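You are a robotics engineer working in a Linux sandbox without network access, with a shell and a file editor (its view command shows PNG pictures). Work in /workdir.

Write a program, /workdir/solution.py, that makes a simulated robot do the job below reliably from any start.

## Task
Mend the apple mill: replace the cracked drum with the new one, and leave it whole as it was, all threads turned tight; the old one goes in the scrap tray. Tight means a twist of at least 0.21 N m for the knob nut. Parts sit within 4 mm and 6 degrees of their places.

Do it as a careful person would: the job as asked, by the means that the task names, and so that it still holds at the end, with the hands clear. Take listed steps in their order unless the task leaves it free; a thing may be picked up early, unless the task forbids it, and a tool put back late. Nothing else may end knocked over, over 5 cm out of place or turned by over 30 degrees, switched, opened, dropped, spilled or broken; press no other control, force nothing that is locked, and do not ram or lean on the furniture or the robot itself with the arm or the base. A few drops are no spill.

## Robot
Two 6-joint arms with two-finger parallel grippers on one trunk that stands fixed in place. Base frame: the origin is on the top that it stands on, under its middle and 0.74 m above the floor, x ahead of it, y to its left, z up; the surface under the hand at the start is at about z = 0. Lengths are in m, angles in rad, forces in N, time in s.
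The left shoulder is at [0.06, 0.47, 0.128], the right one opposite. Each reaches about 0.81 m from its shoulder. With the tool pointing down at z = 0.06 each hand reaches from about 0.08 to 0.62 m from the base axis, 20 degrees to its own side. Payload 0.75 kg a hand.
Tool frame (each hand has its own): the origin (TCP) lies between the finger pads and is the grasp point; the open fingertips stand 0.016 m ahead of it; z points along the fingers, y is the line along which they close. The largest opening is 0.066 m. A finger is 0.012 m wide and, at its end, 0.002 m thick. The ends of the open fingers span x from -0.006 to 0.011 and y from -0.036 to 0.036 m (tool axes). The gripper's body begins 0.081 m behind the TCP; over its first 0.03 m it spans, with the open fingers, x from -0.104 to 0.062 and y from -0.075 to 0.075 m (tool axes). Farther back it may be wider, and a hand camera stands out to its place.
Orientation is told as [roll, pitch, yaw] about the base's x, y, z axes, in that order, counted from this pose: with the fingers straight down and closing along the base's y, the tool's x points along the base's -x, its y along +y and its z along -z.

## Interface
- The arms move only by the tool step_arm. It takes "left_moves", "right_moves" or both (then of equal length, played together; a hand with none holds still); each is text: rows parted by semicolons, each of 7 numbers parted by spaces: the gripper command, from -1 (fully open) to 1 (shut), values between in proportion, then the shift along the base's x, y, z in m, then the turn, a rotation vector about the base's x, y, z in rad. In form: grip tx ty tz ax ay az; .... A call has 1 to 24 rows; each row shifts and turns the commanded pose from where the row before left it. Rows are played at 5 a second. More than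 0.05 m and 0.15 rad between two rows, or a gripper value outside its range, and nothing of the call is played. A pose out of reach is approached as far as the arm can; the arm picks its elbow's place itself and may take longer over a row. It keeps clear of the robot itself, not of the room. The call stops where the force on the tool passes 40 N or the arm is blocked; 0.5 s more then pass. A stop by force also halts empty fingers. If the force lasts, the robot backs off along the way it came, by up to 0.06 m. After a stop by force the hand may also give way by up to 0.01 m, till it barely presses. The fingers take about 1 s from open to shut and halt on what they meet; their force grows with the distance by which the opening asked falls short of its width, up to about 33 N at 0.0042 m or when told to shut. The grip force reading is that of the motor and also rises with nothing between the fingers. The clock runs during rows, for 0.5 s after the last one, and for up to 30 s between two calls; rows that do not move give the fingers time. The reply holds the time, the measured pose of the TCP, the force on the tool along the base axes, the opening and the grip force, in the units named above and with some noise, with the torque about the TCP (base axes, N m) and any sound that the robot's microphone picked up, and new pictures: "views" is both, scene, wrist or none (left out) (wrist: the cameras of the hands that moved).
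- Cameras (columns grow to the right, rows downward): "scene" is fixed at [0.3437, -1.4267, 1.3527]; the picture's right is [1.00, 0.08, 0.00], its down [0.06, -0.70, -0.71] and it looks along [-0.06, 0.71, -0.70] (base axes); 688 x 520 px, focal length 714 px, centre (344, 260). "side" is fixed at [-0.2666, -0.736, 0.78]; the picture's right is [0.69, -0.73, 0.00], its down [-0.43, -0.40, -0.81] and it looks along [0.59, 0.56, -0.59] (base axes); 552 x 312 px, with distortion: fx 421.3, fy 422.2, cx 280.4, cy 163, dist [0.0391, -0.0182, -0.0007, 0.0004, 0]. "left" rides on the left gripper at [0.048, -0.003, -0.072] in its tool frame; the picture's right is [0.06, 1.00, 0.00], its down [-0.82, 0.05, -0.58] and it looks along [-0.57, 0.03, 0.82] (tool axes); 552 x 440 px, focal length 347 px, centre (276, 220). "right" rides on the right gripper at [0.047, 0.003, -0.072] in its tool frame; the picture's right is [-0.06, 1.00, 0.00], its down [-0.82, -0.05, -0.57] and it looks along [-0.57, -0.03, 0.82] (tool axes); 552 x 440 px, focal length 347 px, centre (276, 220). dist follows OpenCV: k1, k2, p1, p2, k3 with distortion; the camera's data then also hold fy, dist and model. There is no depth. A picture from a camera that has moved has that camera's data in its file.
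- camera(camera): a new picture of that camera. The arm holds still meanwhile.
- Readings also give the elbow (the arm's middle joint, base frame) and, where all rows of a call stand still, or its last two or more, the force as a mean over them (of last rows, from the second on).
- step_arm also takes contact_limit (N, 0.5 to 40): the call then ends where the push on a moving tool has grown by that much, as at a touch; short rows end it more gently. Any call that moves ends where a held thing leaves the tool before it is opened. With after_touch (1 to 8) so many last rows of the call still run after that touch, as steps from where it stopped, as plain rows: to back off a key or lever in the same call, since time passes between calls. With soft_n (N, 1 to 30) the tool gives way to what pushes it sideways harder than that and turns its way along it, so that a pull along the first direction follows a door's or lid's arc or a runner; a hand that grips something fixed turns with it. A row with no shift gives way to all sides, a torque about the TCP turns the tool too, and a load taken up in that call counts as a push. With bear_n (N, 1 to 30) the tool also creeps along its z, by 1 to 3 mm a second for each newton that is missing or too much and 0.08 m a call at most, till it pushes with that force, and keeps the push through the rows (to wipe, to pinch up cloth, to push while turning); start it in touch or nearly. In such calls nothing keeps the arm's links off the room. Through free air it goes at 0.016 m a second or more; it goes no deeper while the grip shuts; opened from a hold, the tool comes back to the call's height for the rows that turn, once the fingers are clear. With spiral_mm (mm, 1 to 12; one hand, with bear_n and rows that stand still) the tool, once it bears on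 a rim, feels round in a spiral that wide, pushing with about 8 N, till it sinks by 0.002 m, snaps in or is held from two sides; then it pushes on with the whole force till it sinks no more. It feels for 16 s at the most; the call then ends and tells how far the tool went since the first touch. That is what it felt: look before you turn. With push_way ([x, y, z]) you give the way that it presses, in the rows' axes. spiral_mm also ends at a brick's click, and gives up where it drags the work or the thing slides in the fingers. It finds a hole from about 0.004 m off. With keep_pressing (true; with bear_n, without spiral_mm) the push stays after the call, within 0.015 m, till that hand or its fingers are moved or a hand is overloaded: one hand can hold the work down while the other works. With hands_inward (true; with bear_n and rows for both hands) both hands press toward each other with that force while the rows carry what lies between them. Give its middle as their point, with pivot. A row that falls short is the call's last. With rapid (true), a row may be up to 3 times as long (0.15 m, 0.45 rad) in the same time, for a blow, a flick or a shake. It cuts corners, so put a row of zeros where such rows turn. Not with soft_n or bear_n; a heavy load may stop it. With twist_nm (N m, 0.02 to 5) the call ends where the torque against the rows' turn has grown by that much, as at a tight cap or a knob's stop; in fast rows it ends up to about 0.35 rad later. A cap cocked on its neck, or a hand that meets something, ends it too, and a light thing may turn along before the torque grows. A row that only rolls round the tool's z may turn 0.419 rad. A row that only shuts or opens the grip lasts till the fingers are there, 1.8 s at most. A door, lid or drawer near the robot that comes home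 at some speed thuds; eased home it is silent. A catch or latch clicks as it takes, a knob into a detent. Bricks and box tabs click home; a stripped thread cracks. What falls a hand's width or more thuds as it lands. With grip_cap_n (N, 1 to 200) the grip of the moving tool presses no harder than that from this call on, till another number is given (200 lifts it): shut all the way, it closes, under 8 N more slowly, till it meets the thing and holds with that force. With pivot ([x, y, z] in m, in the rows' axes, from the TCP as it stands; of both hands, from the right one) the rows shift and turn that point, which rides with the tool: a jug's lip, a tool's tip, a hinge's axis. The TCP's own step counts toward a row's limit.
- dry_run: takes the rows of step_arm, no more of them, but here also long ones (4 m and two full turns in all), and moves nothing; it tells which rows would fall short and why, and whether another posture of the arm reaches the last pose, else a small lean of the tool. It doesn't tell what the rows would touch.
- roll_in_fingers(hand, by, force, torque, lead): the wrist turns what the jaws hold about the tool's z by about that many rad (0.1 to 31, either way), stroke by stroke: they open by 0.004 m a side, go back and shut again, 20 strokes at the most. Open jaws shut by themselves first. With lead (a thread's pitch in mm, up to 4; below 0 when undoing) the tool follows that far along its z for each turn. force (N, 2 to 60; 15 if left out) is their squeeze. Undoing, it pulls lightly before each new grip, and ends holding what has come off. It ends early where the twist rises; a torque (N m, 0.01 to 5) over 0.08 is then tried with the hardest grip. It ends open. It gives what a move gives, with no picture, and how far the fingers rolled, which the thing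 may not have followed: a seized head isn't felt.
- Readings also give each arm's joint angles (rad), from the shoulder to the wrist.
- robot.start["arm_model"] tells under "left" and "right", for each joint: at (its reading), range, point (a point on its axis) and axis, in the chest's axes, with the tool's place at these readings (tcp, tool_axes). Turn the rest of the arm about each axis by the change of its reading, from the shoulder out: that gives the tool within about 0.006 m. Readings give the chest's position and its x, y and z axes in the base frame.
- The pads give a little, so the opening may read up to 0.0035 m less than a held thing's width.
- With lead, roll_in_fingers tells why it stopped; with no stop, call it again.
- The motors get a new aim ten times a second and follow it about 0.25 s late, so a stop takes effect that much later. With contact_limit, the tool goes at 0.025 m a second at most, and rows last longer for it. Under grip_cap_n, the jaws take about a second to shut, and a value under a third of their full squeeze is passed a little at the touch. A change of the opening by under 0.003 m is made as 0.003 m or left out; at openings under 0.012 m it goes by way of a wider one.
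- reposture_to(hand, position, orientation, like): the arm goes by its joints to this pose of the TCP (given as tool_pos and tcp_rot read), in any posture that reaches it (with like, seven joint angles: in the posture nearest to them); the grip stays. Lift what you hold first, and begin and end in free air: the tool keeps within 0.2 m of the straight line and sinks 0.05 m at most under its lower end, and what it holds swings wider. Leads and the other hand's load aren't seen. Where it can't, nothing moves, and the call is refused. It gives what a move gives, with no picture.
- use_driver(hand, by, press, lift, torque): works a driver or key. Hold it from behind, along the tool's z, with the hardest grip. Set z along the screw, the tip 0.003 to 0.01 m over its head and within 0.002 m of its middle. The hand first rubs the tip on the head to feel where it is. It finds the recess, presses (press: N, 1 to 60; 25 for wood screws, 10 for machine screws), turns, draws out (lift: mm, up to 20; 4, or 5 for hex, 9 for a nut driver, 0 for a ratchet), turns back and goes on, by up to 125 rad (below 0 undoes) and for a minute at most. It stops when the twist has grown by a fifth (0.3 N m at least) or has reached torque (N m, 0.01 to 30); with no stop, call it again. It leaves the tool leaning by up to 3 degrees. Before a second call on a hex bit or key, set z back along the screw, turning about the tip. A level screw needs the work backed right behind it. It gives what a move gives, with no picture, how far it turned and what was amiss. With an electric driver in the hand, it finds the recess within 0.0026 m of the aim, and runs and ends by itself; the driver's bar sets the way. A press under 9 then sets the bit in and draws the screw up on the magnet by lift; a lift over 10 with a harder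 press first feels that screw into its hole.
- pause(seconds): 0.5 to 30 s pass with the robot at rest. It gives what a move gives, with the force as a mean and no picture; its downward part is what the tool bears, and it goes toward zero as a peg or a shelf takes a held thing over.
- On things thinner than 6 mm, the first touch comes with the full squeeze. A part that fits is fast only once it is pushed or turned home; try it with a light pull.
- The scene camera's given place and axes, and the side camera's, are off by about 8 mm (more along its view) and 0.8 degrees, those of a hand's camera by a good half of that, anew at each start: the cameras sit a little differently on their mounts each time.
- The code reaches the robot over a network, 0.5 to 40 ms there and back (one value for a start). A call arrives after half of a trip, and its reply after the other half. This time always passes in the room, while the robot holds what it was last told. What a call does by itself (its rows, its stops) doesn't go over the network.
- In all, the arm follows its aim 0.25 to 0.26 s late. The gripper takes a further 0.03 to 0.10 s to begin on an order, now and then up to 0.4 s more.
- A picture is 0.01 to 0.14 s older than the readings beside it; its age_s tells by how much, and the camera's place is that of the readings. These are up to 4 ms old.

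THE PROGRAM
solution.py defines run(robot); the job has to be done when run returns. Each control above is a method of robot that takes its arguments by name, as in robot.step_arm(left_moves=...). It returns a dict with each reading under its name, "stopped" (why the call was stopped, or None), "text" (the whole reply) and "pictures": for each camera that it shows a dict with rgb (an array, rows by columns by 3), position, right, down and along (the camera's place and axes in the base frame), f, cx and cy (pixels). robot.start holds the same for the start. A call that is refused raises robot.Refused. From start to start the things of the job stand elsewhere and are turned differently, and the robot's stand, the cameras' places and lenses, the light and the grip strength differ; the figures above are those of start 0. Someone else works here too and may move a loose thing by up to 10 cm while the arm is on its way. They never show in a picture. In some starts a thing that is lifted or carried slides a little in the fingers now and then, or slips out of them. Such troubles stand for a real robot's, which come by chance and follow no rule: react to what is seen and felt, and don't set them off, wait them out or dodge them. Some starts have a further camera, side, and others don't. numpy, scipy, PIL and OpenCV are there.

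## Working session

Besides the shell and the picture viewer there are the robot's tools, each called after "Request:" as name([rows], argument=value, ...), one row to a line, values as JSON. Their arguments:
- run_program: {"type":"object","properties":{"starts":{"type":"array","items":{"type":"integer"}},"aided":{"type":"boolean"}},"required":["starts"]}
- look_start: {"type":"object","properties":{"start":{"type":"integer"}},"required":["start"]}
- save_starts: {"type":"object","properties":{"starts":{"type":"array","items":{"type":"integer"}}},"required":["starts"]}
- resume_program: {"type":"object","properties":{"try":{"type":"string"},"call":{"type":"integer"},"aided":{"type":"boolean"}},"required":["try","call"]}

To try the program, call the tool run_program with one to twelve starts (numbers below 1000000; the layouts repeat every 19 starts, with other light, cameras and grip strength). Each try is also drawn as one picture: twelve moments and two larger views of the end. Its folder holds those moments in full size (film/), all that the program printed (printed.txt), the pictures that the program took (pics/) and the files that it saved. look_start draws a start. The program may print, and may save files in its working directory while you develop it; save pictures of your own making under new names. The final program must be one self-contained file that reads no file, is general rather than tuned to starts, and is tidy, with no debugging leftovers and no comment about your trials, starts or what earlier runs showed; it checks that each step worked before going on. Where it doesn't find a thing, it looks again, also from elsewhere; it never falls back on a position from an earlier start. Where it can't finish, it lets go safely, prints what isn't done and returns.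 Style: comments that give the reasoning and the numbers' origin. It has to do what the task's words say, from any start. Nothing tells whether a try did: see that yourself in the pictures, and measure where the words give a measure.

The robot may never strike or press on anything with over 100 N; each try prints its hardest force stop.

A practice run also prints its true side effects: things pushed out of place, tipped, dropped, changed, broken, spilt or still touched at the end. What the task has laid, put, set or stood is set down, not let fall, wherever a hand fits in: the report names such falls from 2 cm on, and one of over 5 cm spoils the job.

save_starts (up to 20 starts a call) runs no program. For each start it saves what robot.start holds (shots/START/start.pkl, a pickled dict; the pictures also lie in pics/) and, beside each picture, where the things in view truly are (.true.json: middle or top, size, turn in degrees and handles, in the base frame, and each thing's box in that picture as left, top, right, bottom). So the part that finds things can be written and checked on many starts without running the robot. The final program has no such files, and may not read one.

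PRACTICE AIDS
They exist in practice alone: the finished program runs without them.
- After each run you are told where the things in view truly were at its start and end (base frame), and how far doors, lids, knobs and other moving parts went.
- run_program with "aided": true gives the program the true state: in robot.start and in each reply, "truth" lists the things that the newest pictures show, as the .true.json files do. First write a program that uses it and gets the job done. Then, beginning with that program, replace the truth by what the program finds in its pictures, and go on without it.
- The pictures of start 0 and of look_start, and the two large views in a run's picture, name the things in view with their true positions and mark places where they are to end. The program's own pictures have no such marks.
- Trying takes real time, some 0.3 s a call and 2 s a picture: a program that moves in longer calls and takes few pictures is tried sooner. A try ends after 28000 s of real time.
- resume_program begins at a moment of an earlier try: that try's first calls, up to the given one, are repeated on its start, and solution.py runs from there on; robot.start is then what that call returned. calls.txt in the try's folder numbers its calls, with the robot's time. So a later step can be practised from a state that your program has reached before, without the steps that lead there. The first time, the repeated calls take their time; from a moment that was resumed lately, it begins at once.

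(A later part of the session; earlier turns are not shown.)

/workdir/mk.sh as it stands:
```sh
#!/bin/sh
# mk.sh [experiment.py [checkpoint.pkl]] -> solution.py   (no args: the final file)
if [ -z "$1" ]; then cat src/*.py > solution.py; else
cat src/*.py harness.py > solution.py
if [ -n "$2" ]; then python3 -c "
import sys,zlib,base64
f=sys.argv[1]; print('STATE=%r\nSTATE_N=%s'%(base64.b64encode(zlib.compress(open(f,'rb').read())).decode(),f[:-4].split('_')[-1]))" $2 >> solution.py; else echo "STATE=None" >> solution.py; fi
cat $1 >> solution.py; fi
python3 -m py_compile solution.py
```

```bash
cd /workdir; ls; wc src/*.py harness.py lib.py mk.sh
```

```text
__pycache__
ba0.py
dev_arm.py
dev_arm2.py
dev_cal.py
dev_col.py
dev_dims.py
dev_finger.py
dev_id.py
dev_id2.py
dev_model.py
dev_top.py
dims0.pkl
dims1.pkl
exp1.py
exp10.py
exp11.py
exp12.py
exp13.py
exp2.py
exp3.py
exp4.py
exp5.py
exp6.py
exp7.py
exp8.py
exp9.py
exp_fine.py
exp_id.py
harness.py
lib.py
m1.py
m2.py
m3.py
m4.py
m5.py
m6.py
m7.py
m8.py
m9.py
meas.py
mk.sh
mont.py
mv.py
pics
plot.py
runs
shots
solution.py
src
src_ctx3
start0
t.py
v
  211  1064  8611 src/a_geom.py
  254  1737 13839 src/b_see.py
   89   652  4528 src/c_parts.py
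  249  1660 13192 src/d_arm.py
   77   404  3578 src/e_bench.py
  142   596  9663 harness.py
   27    71  1556 lib.py
    9    59   496 mk.sh
 1058  6243 55463 total
```

```bash
cd /workdir; cat src/a_geom.py src/c_parts.py
```

```text
import itertools
from dataclasses import dataclass, field
from functools import cache, cached_property

import cv2
import numpy as np
from scipy.optimize import least_squares
from scipy.spatial import cKDTree
from scipy.spatial.transform import Rotation

# ------------------------------------------------------------------ poses
# Lengths are millimetres everywhere but in the calls to the robot.  A pose is a
# 4 x 4 matrix; a small change of pose is a shift and a turn about its own origin,
# both along the base axes.

DEG = np.pi / 180
X, Y, Z = np.eye(3)


def turn(vector):
    return cv2.Rodrigues(np.asarray(vector, float))[0]


def turn_of(matrix):
    return Rotation.from_matrix(matrix).as_rotvec()


def pose(place=(0, 0, 0), rotation=None):
    result = np.eye(4)
    result[:3, 3] = place
    if rotation is not None:
        result[:3, :3] = rotation
    return result


def turned(axis, degrees):
    return pose(rotation=turn(axis * degrees * DEG))


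def inv(t):
    return pose(-t[:3, :3].T @ t[:3, 3], t[:3, :3].T)


def apply(t, points):
    return np.asarray(points, float) @ t[:3, :3].T + t[:3, 3]


def shifted(t, shift):
    return pose(t[:3, 3] + shift, t[:3, :3])


def nudged(t, change):
    return pose(t[:3, 3] + change[:3], turn(change[3:]) @ t[:3, :3])


def change_to(new, old):
    return np.r_[new[:3, 3] - old[:3, 3], turn_of(new[:3, :3] @ old[:3, :3].T)]


def unit(v):
    return v / np.maximum(np.linalg.norm(v, axis=-1, keepdims=True), 1e-12)


def swing(a, b):
    """The smallest turn that takes one unit vector to another."""
    return unit(np.cross(a, b)) * np.arctan2(np.linalg.norm(np.cross(a, b)), a @ b)


def cross_matrix(v):
    return np.array([[0, -v[2], v[1]], [v[2], 0, -v[0]], [-v[1], v[0], 0]])


def lever(arm):
    """Maps a change of pose to the same change as seen at a point `arm` away."""
    result = np.eye(6)
    result[:3, 3:] = -cross_matrix(arm)
    return result


def spread(mm, degrees, axes=np.eye(3)):
    """Covariance of a pose from its deviations along and about the given axes."""
    both = np.kron(np.eye(2), axes)
    return both @ np.diag(np.r_[np.ones(3) * mm, np.ones(3) * degrees * DEG] ** 2) @ both.T


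def wrapped(angle, period=2 * np.pi):
    return (angle + period / 2) % period - period / 2


def yaw_of(t):
    return np.arctan2(t[1, 0] - t[0, 1], t[0, 0] + t[1, 1])


# ------------------------------------------------------------------ shapes

class Solid:
    """A convex body between two like polygons, less any convex holes."""

    def __init__(self, first, second, stuff=None, holes=()):
        self.stuff, self.holes = stuff, holes
        first, second = np.array(first, float), np.array(second, float)
        self.corners = np.vstack([first, second])
        n = len(first)
        i, j = np.arange(n), (np.arange(n) + 1) % n
        sides = np.cross(second[j] - first, second - first[j])
        ends = [np.cross(p - p.mean(0), p[j] - p.mean(0)).sum(0) for p in (first, second)]
        normals = unit(np.vstack([sides, *ends]))
        on_face = np.vstack([(first + first[j] + second + second[j]) / 4, first.mean(0), second.mean(0)])
        normals *= np.sign(((on_face - self.corners.mean(0)) * normals).sum(1))[:, None]
        self.planes = np.c_[normals, (normals * on_face).sum(1)]
        self.edges = np.stack([np.vstack([first, second, first[j]]), np.vstack([first[j], second[j], second[j]])], 1)
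        self.edge_faces = np.c_[np.r_[i, i, i], np.r_[np.full(n, n), np.full(n, n + 1), j]]

    def moved(self, where):
        return Solid(*np.split(apply(where, self.corners), 2), self.stuff, [hole.moved(where) for hole in self.holes])

    def outside(self, points):
        """How far at least each point lies outside it; below zero within."""
        far = (self.planes[:, :3] @ points.T - self.planes[:, 3:]).max(0)
        for hole in self.holes:
            far = np.maximum(far, -hole.outside(points))
        return far

    def surface(self, gap, scale=0.998):
        """Points just under its faces and those of its holes, at most `gap` apart."""
        def between(a, b):
            return np.linspace(a, b, 2 + int(np.linalg.norm(b - a, axis=1).max() / gap)).reshape(-1, 3)

        ends = self.corners.reshape(2, -1, 3)
        rims = between(self.corners, np.roll(ends, 1, 1).reshape(-1, 3)).reshape(-1, *ends.shape)
        first, second = rims[:, 0].reshape(-1, 3), rims[:, 1].reshape(-1, 3)
        points = np.vstack([between(first, second)] + [between(rim, 0 * rim + rim.mean(0)) for rim in (first, second)])
        points = self.corners.mean(0) + scale * (points - self.corners.mean(0))
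        if not self.holes:
            return points
        points = np.vstack([points] + [hole.surface(gap, 1.002) for hole in self.holes])
        return points[self.outside(points) < 0.01]


def slab(x, y, z):
    return [(x[0], y[0], z), (x[1], y[0], z), (x[1], y[1], z), (x[0], y[1], z)]


def both_ways(span):
    return span if isinstance(span, tuple) else (-span, span)


def box(x, y, z, stuff=None, holes=()):
    """Each span is (from, to), or one number for as much either way."""
    x, y, z = map(both_ways, (x, y, z))
    return Solid(slab(x, y, z[0]), slab(x, y, z[1]), stuff, holes)


def rod(axis, span, radius, stuff=None, holes=(), at=(0, 0, 0), facets=24):
    """A cylinder along a coordinate axis; with two radii, a cone."""
    angle = (np.arange(facets) + 0.5) * 2 * np.pi / facets
    circle = np.outer(np.cos(angle), np.roll(axis, 1)) + np.outer(np.sin(angle), np.roll(axis, 2))
    ends = [circle * r + axis * s + at for r, s in zip(np.ones(2) * radius, both_ways(span))]
    return Solid(*ends, stuff, holes)


class Shape:
    """A rigid part: its solids, packed for casting rays and listing edges."""

    def __init__(self, *solids, creases=True):
        self.solids, self.creases = solids, creases
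        holes = [(k, hole) for k, solid in enumerate(solids) for hole in solid.holes]
        every = list(solids) + [hole for _, hole in holes]
        sizes = [len(s.planes) for s in every]
        self.starts = np.cumsum([0] + sizes[:-1])
        self.planes = np.vstack([s.planes for s in every])
        self.hole_in = [(k, len(solids) + i) for i, (k, _) in enumerate(holes)]
        self.stuff = np.array([s.stuff for s in solids])
        self.edges = np.vstack([s.edges for s in every])
        self.edge_faces = np.vstack([s.edge_faces + start for s, start in zip(every, self.starts)])
        self.of_hole = np.concatenate([np.full(len(s.edges), k >= len(solids)) for k, s in enumerate(every)])
        normals = self.planes[self.edge_faces, :3]
        self.sharp = (normals[:, 0] * normals[:, 1]).sum(1) < np.cos(32 * DEG)
        self.corners = np.vstack([s.corners for s in solids])
        self.middle = (self.corners.min(0) + self.corners.max(0)) / 2
        self.radius = np.linalg.norm(self.corners - self.middle, axis=1).max()

    @cached_property
    def skin(self):
        """Points all over its surface, and the stuff at each."""
        gap = np.clip(self.radius / 22, 2, 12)
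        faces = [solid.surface(gap) for solid in self.solids]
        points, stuff = np.vstack(faces), np.repeat(self.stuff, [len(face) for face in faces])
        kept = np.unique(np.round(points / gap * 1.4), axis=0, return_index=True)[1]
        return points[kept], stuff[kept]

    def cast(self, origin, rays):
        """How far along each ray the part is met (inf if not), and its stuff there."""
        depth, stuff = np.full(len(rays), np.inf), np.zeros(len(rays), int)
        near = np.linalg.norm(np.cross(unit(rays), self.middle - origin), axis=1) < self.radius
        if not near.any():
            return depth, stuff
        slope = (self.planes[:, :3] @ rays[near].T).astype(np.float32)
        slope[slope == 0] = 1e-9
        t = (self.planes[:, 3] - self.planes[:, :3] @ origin).astype(np.float32)[:, None] / slope
        ends = np.r_[self.starts[1:], len(t)]
        enter, leave = np.where(slope < 0, t, -np.inf), np.where(slope > 0, t, np.inf)
        enter = np.array([enter[a:b].max(0) for a, b in zip(self.starts, ends)])
        leave = np.array([leave[a:b].min(0) for a, b in zip(self.starts, ends)])
        for k, h in self.hole_in * 2:
            inside = (enter[h] < enter[k] + 0.02) & (leave[h] > enter[k]) & (leave[h] > enter[h])
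            enter[k] = np.where(inside, leave[h], enter[k])
        n = len(self.solids)
        met = np.where((enter[:n] < leave[:n] - 0.02) & (enter[:n] > 0), enter[:n], np.inf)
        depth[near], stuff[near] = met.min(0), self.stuff[met.argmin(0)]
        return depth, stuff


# ------------------------------------------------------------------ the things
# All poses are in the mill's frame: its origin is on the table under the hopper's
# middle, z is up, and the handwheel is on the -y side.  The sizes were measured by
# fitting these shapes to close pictures; they are good to about 0.3 mm.

AXLE_Z = 90.0
STUDS = (np.array([36.0, 58.0, 0.0]), np.array([-36.0, -58.0, 0.0]))
STUD_TOP = 140.2


def frame_shape():
    solids = [box(74.7, 74.6, (0, 7.3), GREEN)]
    for y in ((-63.8, -52.1), (52.1, 63.8)):
        solids.append(box(52.85, y, (7.3, AXLE_Z), GREEN, [box(6.5, y, (84, AXLE_Z))]))
    for x in ((-52.85, -49.5), (49.5, 52.85)):
        solids.append(box(x, 52.1, (50.8, 77.4), GREEN))
    for x, y in itertools.product((-65.1, 65.1), (-64.1, 64.1)):
        solids.append(rod(Z, (7.3, 9), 3.4, STEEL, at=(x, y, 0), facets=12))
    # Each side wall has a long stud and, opposite it, a short peg.
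    for stud in STUDS:
        for at, top, radius in ((stud, STUD_TOP, 4), (stud * (-1, 1, 1), 101.6, 2.6)):
            solids.append(rod(Z, (AXLE_Z, top - 1.2), radius, STEEL, at=at, facets=16))
            solids.append(rod(Z, (top - 1.2, top), (radius, radius - 1), STEEL, at=at, facets=16))
    return Shape(*solids)


def drum_shape(body, metal, tooth_top):
    """About the middle of its body; the square end is at -y.  Every other row of teeth
    is set off along the axle, so the teeth tell how the square is turned."""
    teeth = [box(1.2, (y - 3, y + 3), (21.8, tooth_top), metal).moved(turned(Y, row * 45))
             for row in range(8) for y in np.arange(-2.5, 3) * 15 + (-3.5 if row % 2 else 2.5)]
    return Shape(rod(Y, 48.4, 22.3, body, facets=32), rod(Y, (-79.4, 68.5), 5.9, metal),
                 box(3.95, (-102.8, -79.4), 3.95, metal), *teeth)


def hopper_shape():
    """About the middle of its underside."""
    inside = Solid(slab((-26, 26), (-40, 40), 7.7), slab((-66, 66), (-40, 40), 55.6))
    holes = [box(26, 40, (0, 7.7))] + [rod(Z, (0, 7.7), 4.7, at=stud, facets=16) for stud in STUDS]
    return Shape(box(51.8, 67.9, (0, 7.7), WOOD, holes),
                 Solid(slab((-31.3, 31.3), (-45.7, 45.7), 7.7), slab((-71.4, 71.4), (-45.7, 45.7), 55.6), WOOD, [inside]))


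def wheel_shape():
    """About the middle of its hub; the crank handle hangs below it."""
    spoke = box((10.9, 41), 2.55, 3.75, RED)
    return Shape(rod(Y, 5.75, 49.9, RED, [rod(Y, 5.75, 40.4, facets=32)], facets=48),
                 box(10.9, 9.8, 10.9, RED, [box(4.45, 9.8, 4.45)]),
                 *(spoke.moved(turned(Y, angle)) for angle in range(0, 360, 90)),
                 rod(Y, (-27.6, -2.55), (8, 5.2), WOOD, at=(0, 0, -27.8), facets=16),
                 rod(Y, (-35.8, -27.6), (6.45, 8), WOOD, at=(0, 0, -27.8), facets=16))


def nut_shape():
    """About its foot.  The head's eight lobes are made of two solids with four each."""
    rim = np.array([apply(turned(Z, lobe + side), (14.4 if side else 16.5) * X)
                    for lobe in range(0, 360, 90) for side in (-22.5, 0, 22.5)])
    half = Solid(rim + 60.3 * Z, rim + 79.8 * Z, BLACK)
    return Shape(rod(Z, (1, 60.3), 8.05, STEEL), half, half.moved(turned(Z, 45)), creases=False)


def stand_shape():
    rails = [box(69.7, y, (4, 36), BROWN, [box(x, y, (29, 36)) for x in ((-46.6, -33.4), (33.4, 46.6))])
             for y in ((-64.3, -54.5), (54.5, 64.3))]
    return Shape(box(75, 69, (0, 4), BROWN), *rails)


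FRAME = frame_shape()
HOPPER = hopper_shape()
WHEEL = wheel_shape()
CAP = Shape(box(51.5, 6.85, (0, 28), OCHRE,
                [box(6.8, 6.85, (0, 6.6))] + [rod(Z, (0, 28), 4.75, at=(x, 0, 0), facets=16) for x in (-36, 36)]))
RING = Shape(rod(Y, 5.85, 12, OCHRE, [rod(Y, 5.85, 6.7)]))
NUT = nut_shape()
OLD_DRUM, NEW_DRUM = drum_shape(BROWN, RUST, 22.6), drum_shape(WOOD, STEEL, 25)
STAND = stand_shape()
TRAY = Shape(box(50, 115, (0, 25), RED, [box(45, 110, (4, 25))]))
BLOCK = Shape(box(50, 37, (0, 18), BROWN, [box(34, (-33.9, -21.2), (4, 18)), box(7, (7.3, 32.2), (14.6, 18))]))


def fingers(opening, back=-24.0):
    """The two fingers in the tool's frame, from their tips to `back`."""
    share = (15.8 - back) / 39.2
    x = (-1.4 - 13.7 * share, 8.6 + 7.8 * share)
    sides = ((opening / 2 + 0.15, opening / 2 + 1.65), (opening / 2 + 0.15 + 3.7 * share, opening / 2 + 1.65 + 17.1 * share))
    return Shape(*(Solid(slab((-1.4, 8.6), np.multiply(sides[0], s), 15.8), slab(x, np.multiply(sides[1], s), back), BLACK)
                   for s in (-1, 1)), creases=False)
```

```bash
cd /workdir; cat src/b_see.py
```

```text
# ------------------------------------------------------------------ seeing

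OTHER, GREEN, RED, WOOD, OCHRE, STEEL, BLACK, RUST, BROWN = range(9)

# What each stuff looks like: the ranges of log(red / green), log(blue / green) and
# log brightness that hold nearly all its pixels, once the table's hue is TABLE_HUE.
# OTHER is whatever lies behind the parts, which is mostly the table.
TABLE_HUE = np.array([0.07, -0.20])
LOOKS = np.array([
    [(-0.05, 0.16), (-0.36, 0.05), (4.3, 9.0)],   # OTHER
    [(-2.00, -0.05), (-0.70, 0.05), (0.0, 9.0)],  # GREEN
    [(0.50, 3.00), (-0.50, 0.15), (0.0, 9.0)],    # RED
    [(0.18, 0.52), (-0.85, -0.36), (3.3, 9.0)],   # WOOD
    [(0.17, 0.75), (-1.50, -0.48), (3.0, 9.0)],   # OCHRE
    [(-0.08, 0.28), (-0.48, 0.12), (3.6, 9.0)],   # STEEL
    [(-0.15, 0.22), (-0.32, 0.25), (0.0, 4.3)],   # BLACK
    [(0.10, 0.90), (-0.60, -0.05), (0.0, 4.6)],   # RUST
    [(0.08, 0.32), (-0.38, -0.04), (2.5, 5.1)],   # BROWN
], np.float32)
LOOK_SOFTNESS = np.array([0.05, 0.06, 0.2], np.float32)


class View:
    """A picture, free of distortion, with the pose its camera is believed to have."""

    def __init__(self, picture, camera=None, tint=(0, 0)):
        rgb = np.asarray(picture["rgb"], np.uint8)
        self.f, self.centre = picture["f"], np.array([picture["cx"], picture["cy"]]) - 0.5
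        if picture.get("dist") is not None:
            def lens(fy):
                return np.array([[self.f, 0, self.centre[0]], [0, fy, self.centre[1]], [0, 0, 1]])
            rgb = cv2.undistort(rgb, lens(picture.get("fy", self.f)), np.array(picture["dist"]), None, lens(self.f))
        self.rgb = rgb
        self.size = np.array(rgb.shape[1::-1])
        axes = np.array([picture["right"], picture["down"], picture["along"]]).T
        self.told = pose(np.array(picture["position"]) * 1000, Rotation.from_matrix(axes).as_matrix())
        self.camera = self.told if camera is None else camera
        # The square root evens out the grain between dark and bright areas.
        self.tone = cv2.GaussianBlur(np.sqrt(rgb.astype(np.float32) + 12), (0, 0), 0.7)
        red, green, blue = cv2.split(np.log(cv2.GaussianBlur(rgb.astype(np.float32), (0, 0), 0.9) + 12))
        self.colour = cv2.merge([red - green - float(tint[0]), blue - green - float(tint[1]), (red + green + blue) / 3])
        self.looks = np.array([self.likeness(ranges) for ranges in LOOKS])
        self.looks[OTHER] = np.maximum(self.looks[OTHER], 0.3)
        self.looks[GREEN] = np.maximum(self.looks[GREEN], 0.8 * (self.colour[..., 2] < 3.2))
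        self.blind = np.zeros(rgb.shape[:2], bool)
        self.distance = None

    def likeness(self, ranges):
        outside = np.maximum(np.maximum(ranges[:, 0] - self.colour, self.colour - ranges[:, 1]), 0) / LOOK_SOFTNESS
        return np.exp(-0.5 * (outside ** 2).sum(2))

    def project(self, points):
        local = apply(inv(self.camera), points)
        return self.f * local[..., :2] / np.maximum(local[..., 2:], 1) + self.centre, local[..., 2]

    def rays(self, pixels):
        flat = (np.asarray(pixels, float) - self.centre) / self.f
        return np.concatenate([flat, np.ones(flat.shape[:-1] + (1,))], -1) @ self.camera[:3, :3].T

    def on_level(self, pixels, height):
        rays = self.rays(pixels)
        return self.camera[:3, 3] + rays * (height - self.camera[2, 3]) / np.minimum(rays[..., 2:], -1e-3)

    def shows(self, pixels, margin=4):
        inside = ((pixels > margin) & (pixels < self.size - 1 - margin)).all(-1)
        column, row = np.moveaxis(np.clip(np.round(pixels), 0, self.size - 1).astype(int), -1, 0)
        return inside & ~self.blind[row, column]

    def edge_distance(self):
        """For eight headings, each pixel's distance from the nearest edge that runs so."""
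        if self.distance is None:
            dx, dy = (cv2.Sobel(self.tone, cv2.CV_32F, *order) for order in ((1, 0), (0, 1)))
            edge = cv2.Canny((dx * 100).astype(np.int16), (dy * 100).astype(np.int16), 120, 220, L2gradient=True) > 0
            angle = np.arctan2(2 * (dx * dy).sum(2), (dx ** 2 - dy ** 2).sum(2)) / 2
            self.distance = np.array([
                cv2.distanceTransform(np.uint8(~edge | self.blind | (abs(wrapped(angle - k * np.pi / 8, np.pi)) > 0.35)),
                                      cv2.DIST_L2, 3) for k in range(8)])
        return self.distance

    def parts(self, pixels, side, stuff):
        """How well the colours either side of the pixels fit two stuffs, in that order."""
        def like(at, kind):
            column, row = np.moveaxis(np.clip(at + 0.5, 0, self.size - 1).astype(int), -1, 0)
            return self.looks[kind, row, column]
        first, second = stuff[..., 0], stuff[..., 1]
        reverse = like(pixels - side, second) * like(pixels + side, first) * (first != second)
        return like(pixels - side, first) * like(pixels + side, second) * (1 - 0.6 * reverse)

    def cast(self, pixels, bodies):
        rays = self.rays(pixels)
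        depth, stuff = np.full(len(rays), np.inf), np.full(len(rays), OTHER)
        for shape, where in bodies:
            d, s = shape.cast(apply(inv(where), self.camera[:3, 3]), rays @ where[:3, :3])
            stuff, depth = np.where(d < depth, s, stuff), np.minimum(d, depth)
        return depth, stuff


class Outline:
    """Points on those edges of a part that a view should show."""

    def __init__(self, view, shape, where, others=(), gap=5.0):
        eye = apply(inv(where), view.camera[:3, 3])
        facing = (shape.planes[:, :3] @ eye > shape.planes[:, 3])[shape.edge_faces]
        ends, depth = view.project(apply(where, shape.edges))
        wanted = np.where(shape.of_hole, shape.sharp, (facing[:, 0] != facing[:, 1]) | (facing[:, 0] & shape.sharp))
        wanted &= depth.min(1) > 8
        length = np.minimum(np.linalg.norm(ends[:, 1] - ends[:, 0], axis=1), 900) * wanted
        marks = np.arange(gap / 2, length.sum(), gap)
        edge = np.searchsorted(np.cumsum(length), marks)
        part = 1 - (np.cumsum(length)[edge] - marks) / length[edge]
        points = shape.edges[edge, 0] + part[:, None] * (shape.edges[edge, 1] - shape.edges[edge, 0])
        pixels, depth = view.project(apply(where, points))
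        normals = unit(ends[edge, 1] - ends[edge, 0])[:, ::-1] * (1, -1)
        keep = view.shows(pixels)
        edge, part, points, pixels, depth, normals = (a[keep] for a in (edge, part, points, pixels, depth, normals))
        # A ray to either side tells whether the edge is hidden, whether the surface
        # really breaks there, and which two stuffs meet.
        beside = np.vstack([pixels - 0.8 * normals, pixels + 0.8 * normals])
        met, stuff = (a.reshape(2, -1) for a in view.cast(beside, [(shape, where), *others]))
        behind = (1 - depth / met) * view.f
        keep = (behind.max(0) > -4) & (behind.min(0) < 4) & (behind.min(0) > -20)
        keep &= (np.abs(behind.sum(0)) > 0.3) & shape.creases | (stuff[0] != stuff[1])
        self.edge, self.part, self.points, self.normals = edge[keep], part[keep], points[keep], normals[keep]
        self.pixels, self.stuff = pixels[keep], stuff[:, keep].T
        self.step = (behind.max(0) > 8)[keep]

    def motion(self, view, where):
        """Where the points show, and how they move there as the pose is nudged."""
        world = apply(where, self.points)
        pixels, depth = view.project(world)
        flat = (pixels - view.centre) / view.f
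        axes = view.camera[:3, :3].T
        by_shift = (axes[:2] - flat[:, :, None] * axes[2]) * (view.f / np.maximum(depth, 1))[:, None, None]
        return pixels, np.concatenate([by_shift, np.cross((world - where[:3, 3])[:, None], by_shift)], 2)


def sample(image, pixels):
    pixels = pixels.astype(np.float32)
    return cv2.remap(image, pixels[..., 0], pixels[..., 1], cv2.INTER_LINEAR, borderMode=cv2.BORDER_REPLICATE)


def edges_across(view, outline, reach):
    """The picture's edges across each outline point: their offsets (px) and weights."""
    offsets = np.arange(-reach - 1, reach + 1.1, 0.5)
    line = outline.pixels[:, None] + offsets[:, None] * outline.normals[:, None]
    along = (outline.normals[:, ::-1] * (1, -1))[:, None]
    tone = sum(sample(view.tone, line + k * along) for k in (-1.5, 0, 1.5)) / 3
    slope = np.linalg.norm(tone[:, 2:] - tone[:, :-2], axis=2)
    before, here, after = slope[:, :-2], slope[:, 1:-1], slope[:, 2:]
    peak = (here > before) & (here >= after) & view.shows(line[:, 2:-2], 1)
    offset = offsets[2:-2] + 0.25 * (after - before) / np.maximum(2 * here - before - after, 1e-6)
    fits = view.parts(line[:, 2:-2], 2.5 * outline.normals[:, None], outline.stuff[:, None])
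    weight = peak * here ** 2 / (here ** 2 + 0.4 ** 2) * (0.08 + 0.92 * np.sqrt(fits))
    best = np.argsort(-weight, axis=1)[:, :4]
    return np.take_along_axis(offset, best, 1), np.take_along_axis(weight, best, 1)


@dataclass
class Sighting:
    """A part's pose as fitted to one view."""
    pose: np.ndarray
    cov: np.ndarray        # what is left of the doubt about it
    weight: np.ndarray     # what the picture alone knows (inverse covariance) ...
    pull: np.ndarray       # ... and its gradient at that pose
    share: float           # of the outline that has a fitting edge
    count: float           # of such points

    def alone(self):
        """The covariance and the pose that the picture would give by itself."""
        cov = np.linalg.inv(self.weight + np.linalg.inv(spread(30, 10)))
        return cov, nudged(self.pose, cov @ self.pull)


def rough_poses(view, shape, where, cov, others, number):
    """The best few of many poses drawn from the doubt about a part."""
    outline = Outline(view, shape, where, others, gap=4)
    if len(outline.points) < 12:
        return [where]
    pixels, motion = outline.motion(view, where)
    some = np.linspace(0, len(pixels) - 1, min(len(pixels), 220)).astype(int)
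    pixels, motion, normals, stuff = pixels[some], motion[some], outline.normals[some], outline.stuff[some]
    doubt = np.sqrt(np.einsum("nij,jk,nik->n", motion, cov, motion).mean())
    if doubt < 2.5:
        return [where]
    heading = np.round(np.arctan2(normals[:, 1], normals[:, 0]) * 8 / np.pi).astype(int) % 8
    distance, root = view.edge_distance(), np.linalg.cholesky(cov + 1e-12 * np.eye(6))
    rng = np.random.default_rng(0)

    def score(draws, blur):
        at = pixels + (draws @ root.T @ motion.reshape(-1, 6).T).reshape(len(draws), -1, 2)
        u, v = np.moveaxis(np.clip(np.round(at), 0, view.size - 1).astype(int), -1, 0)
        near = np.exp(-0.5 * (distance[heading, v, u] / blur) ** 2)
        fits = view.parts(at, (blur + 1.5) * normals, stuff)
        return ((near + 0.25) * (fits + 0.1)).mean(1) - 0.004 * (draws ** 2).sum(1)

    blur = float(np.clip(doubt / 6, 2, 5))
    draws = rng.normal(size=(int(np.clip(12 * doubt ** 2, 300, 4000)), 6))
    order, starts = np.argsort(-score(draws, blur)), []
    moves = (motion[::8].reshape(-1, 6) @ root)
    for draw in draws[order[:300]]:
        if len(starts) < 2 * number and all(np.sqrt(np.mean((moves @ (draw - s)) ** 2) * 2) > 2 * blur for s in starts):
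            starts.append(draw)
    # Each is then improved by smaller draws that move the outline by some pixels.
    gram = moves.T @ moves * 2 / len(moves)
    found = []
    for draw in starts:
        for step in (blur, blur / 1.5, 1.5):
            local = np.linalg.cholesky(np.linalg.inv(gram / step ** 2 * 2 + 2 * np.eye(6)))
            tries = np.vstack([draw, draw + rng.normal(size=(120, 6)) @ local.T])
            scores = score(tries, max(step, 1.5))
            draw = tries[np.argsort(-scores)[:4]].mean(0)
        found.append((scores.max(), draw))
    found.sort(key=lambda item: -item[0])
    return [nudged(where, root @ draw) for value, draw in found[:number] if value > found[0][0] - 0.12]


def refine(view, shape, where, prior, cov, others):
    """Pulls a part's outline onto the nearest fitting edges."""
    trust = np.linalg.inv(cov)
    seen = Sighting(where, cov, np.zeros((6, 6)), np.zeros(6), 0.0, 0.0)
    for reach in (7, 4, 3):
        outline = Outline(view, shape, where, others, gap=4)
        if len(outline.points) < 8:
            return seen
        across = np.einsum("ni,nij->nj", outline.normals, outline.motion(view, where)[1])
        offset, weight = edges_across(view, outline, reach)
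        change, home = np.zeros(6), change_to(prior, where)
        for blur in np.geomspace(reach / 2.2, 0.7, 7):
            near = weight * np.exp(-0.5 * ((offset - (across @ change)[:, None]) / blur) ** 2)
            match = near.sum(1) / (near.sum(1) + 0.1)
            goal = (near * offset).sum(1) / (near.sum(1) + 1e-9)
            # Neighbouring points err alike, so each counts as a quarter.
            rows = across.T * match / (2 * blur) ** 2
            change = np.linalg.solve(rows @ across + trust, rows @ goal + trust @ home)
        where = nudged(where, change)
    plain = np.where(outline.stuff[:, 0] != outline.stuff[:, 1], 1, np.where(outline.step, 0.5, 0.25))
    count = (np.minimum(near.max(1) * 1.5, 1) * plain).sum()
    return Sighting(where, np.linalg.inv(rows @ across + trust), rows @ across, rows @ (goal - across @ change),
                    count / plain.sum(), count)


def locate(view, shape, where, cov, others=(), tries=3):
    """Finds a part in a view, given about where it is and how sure that is."""
    cov = cov + spread(0.02, 0.01)
    trust = np.linalg.inv(cov)

    def merit(seen):
        off = change_to(seen.pose, where)
        return seen.share * seen.count / (seen.count + 15) - 0.004 * off @ trust @ off

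    return max((refine(view, shape, start, where, cov, others)
                for start in rough_poses(view, shape, where, cov, others, tries)), key=merit)
```

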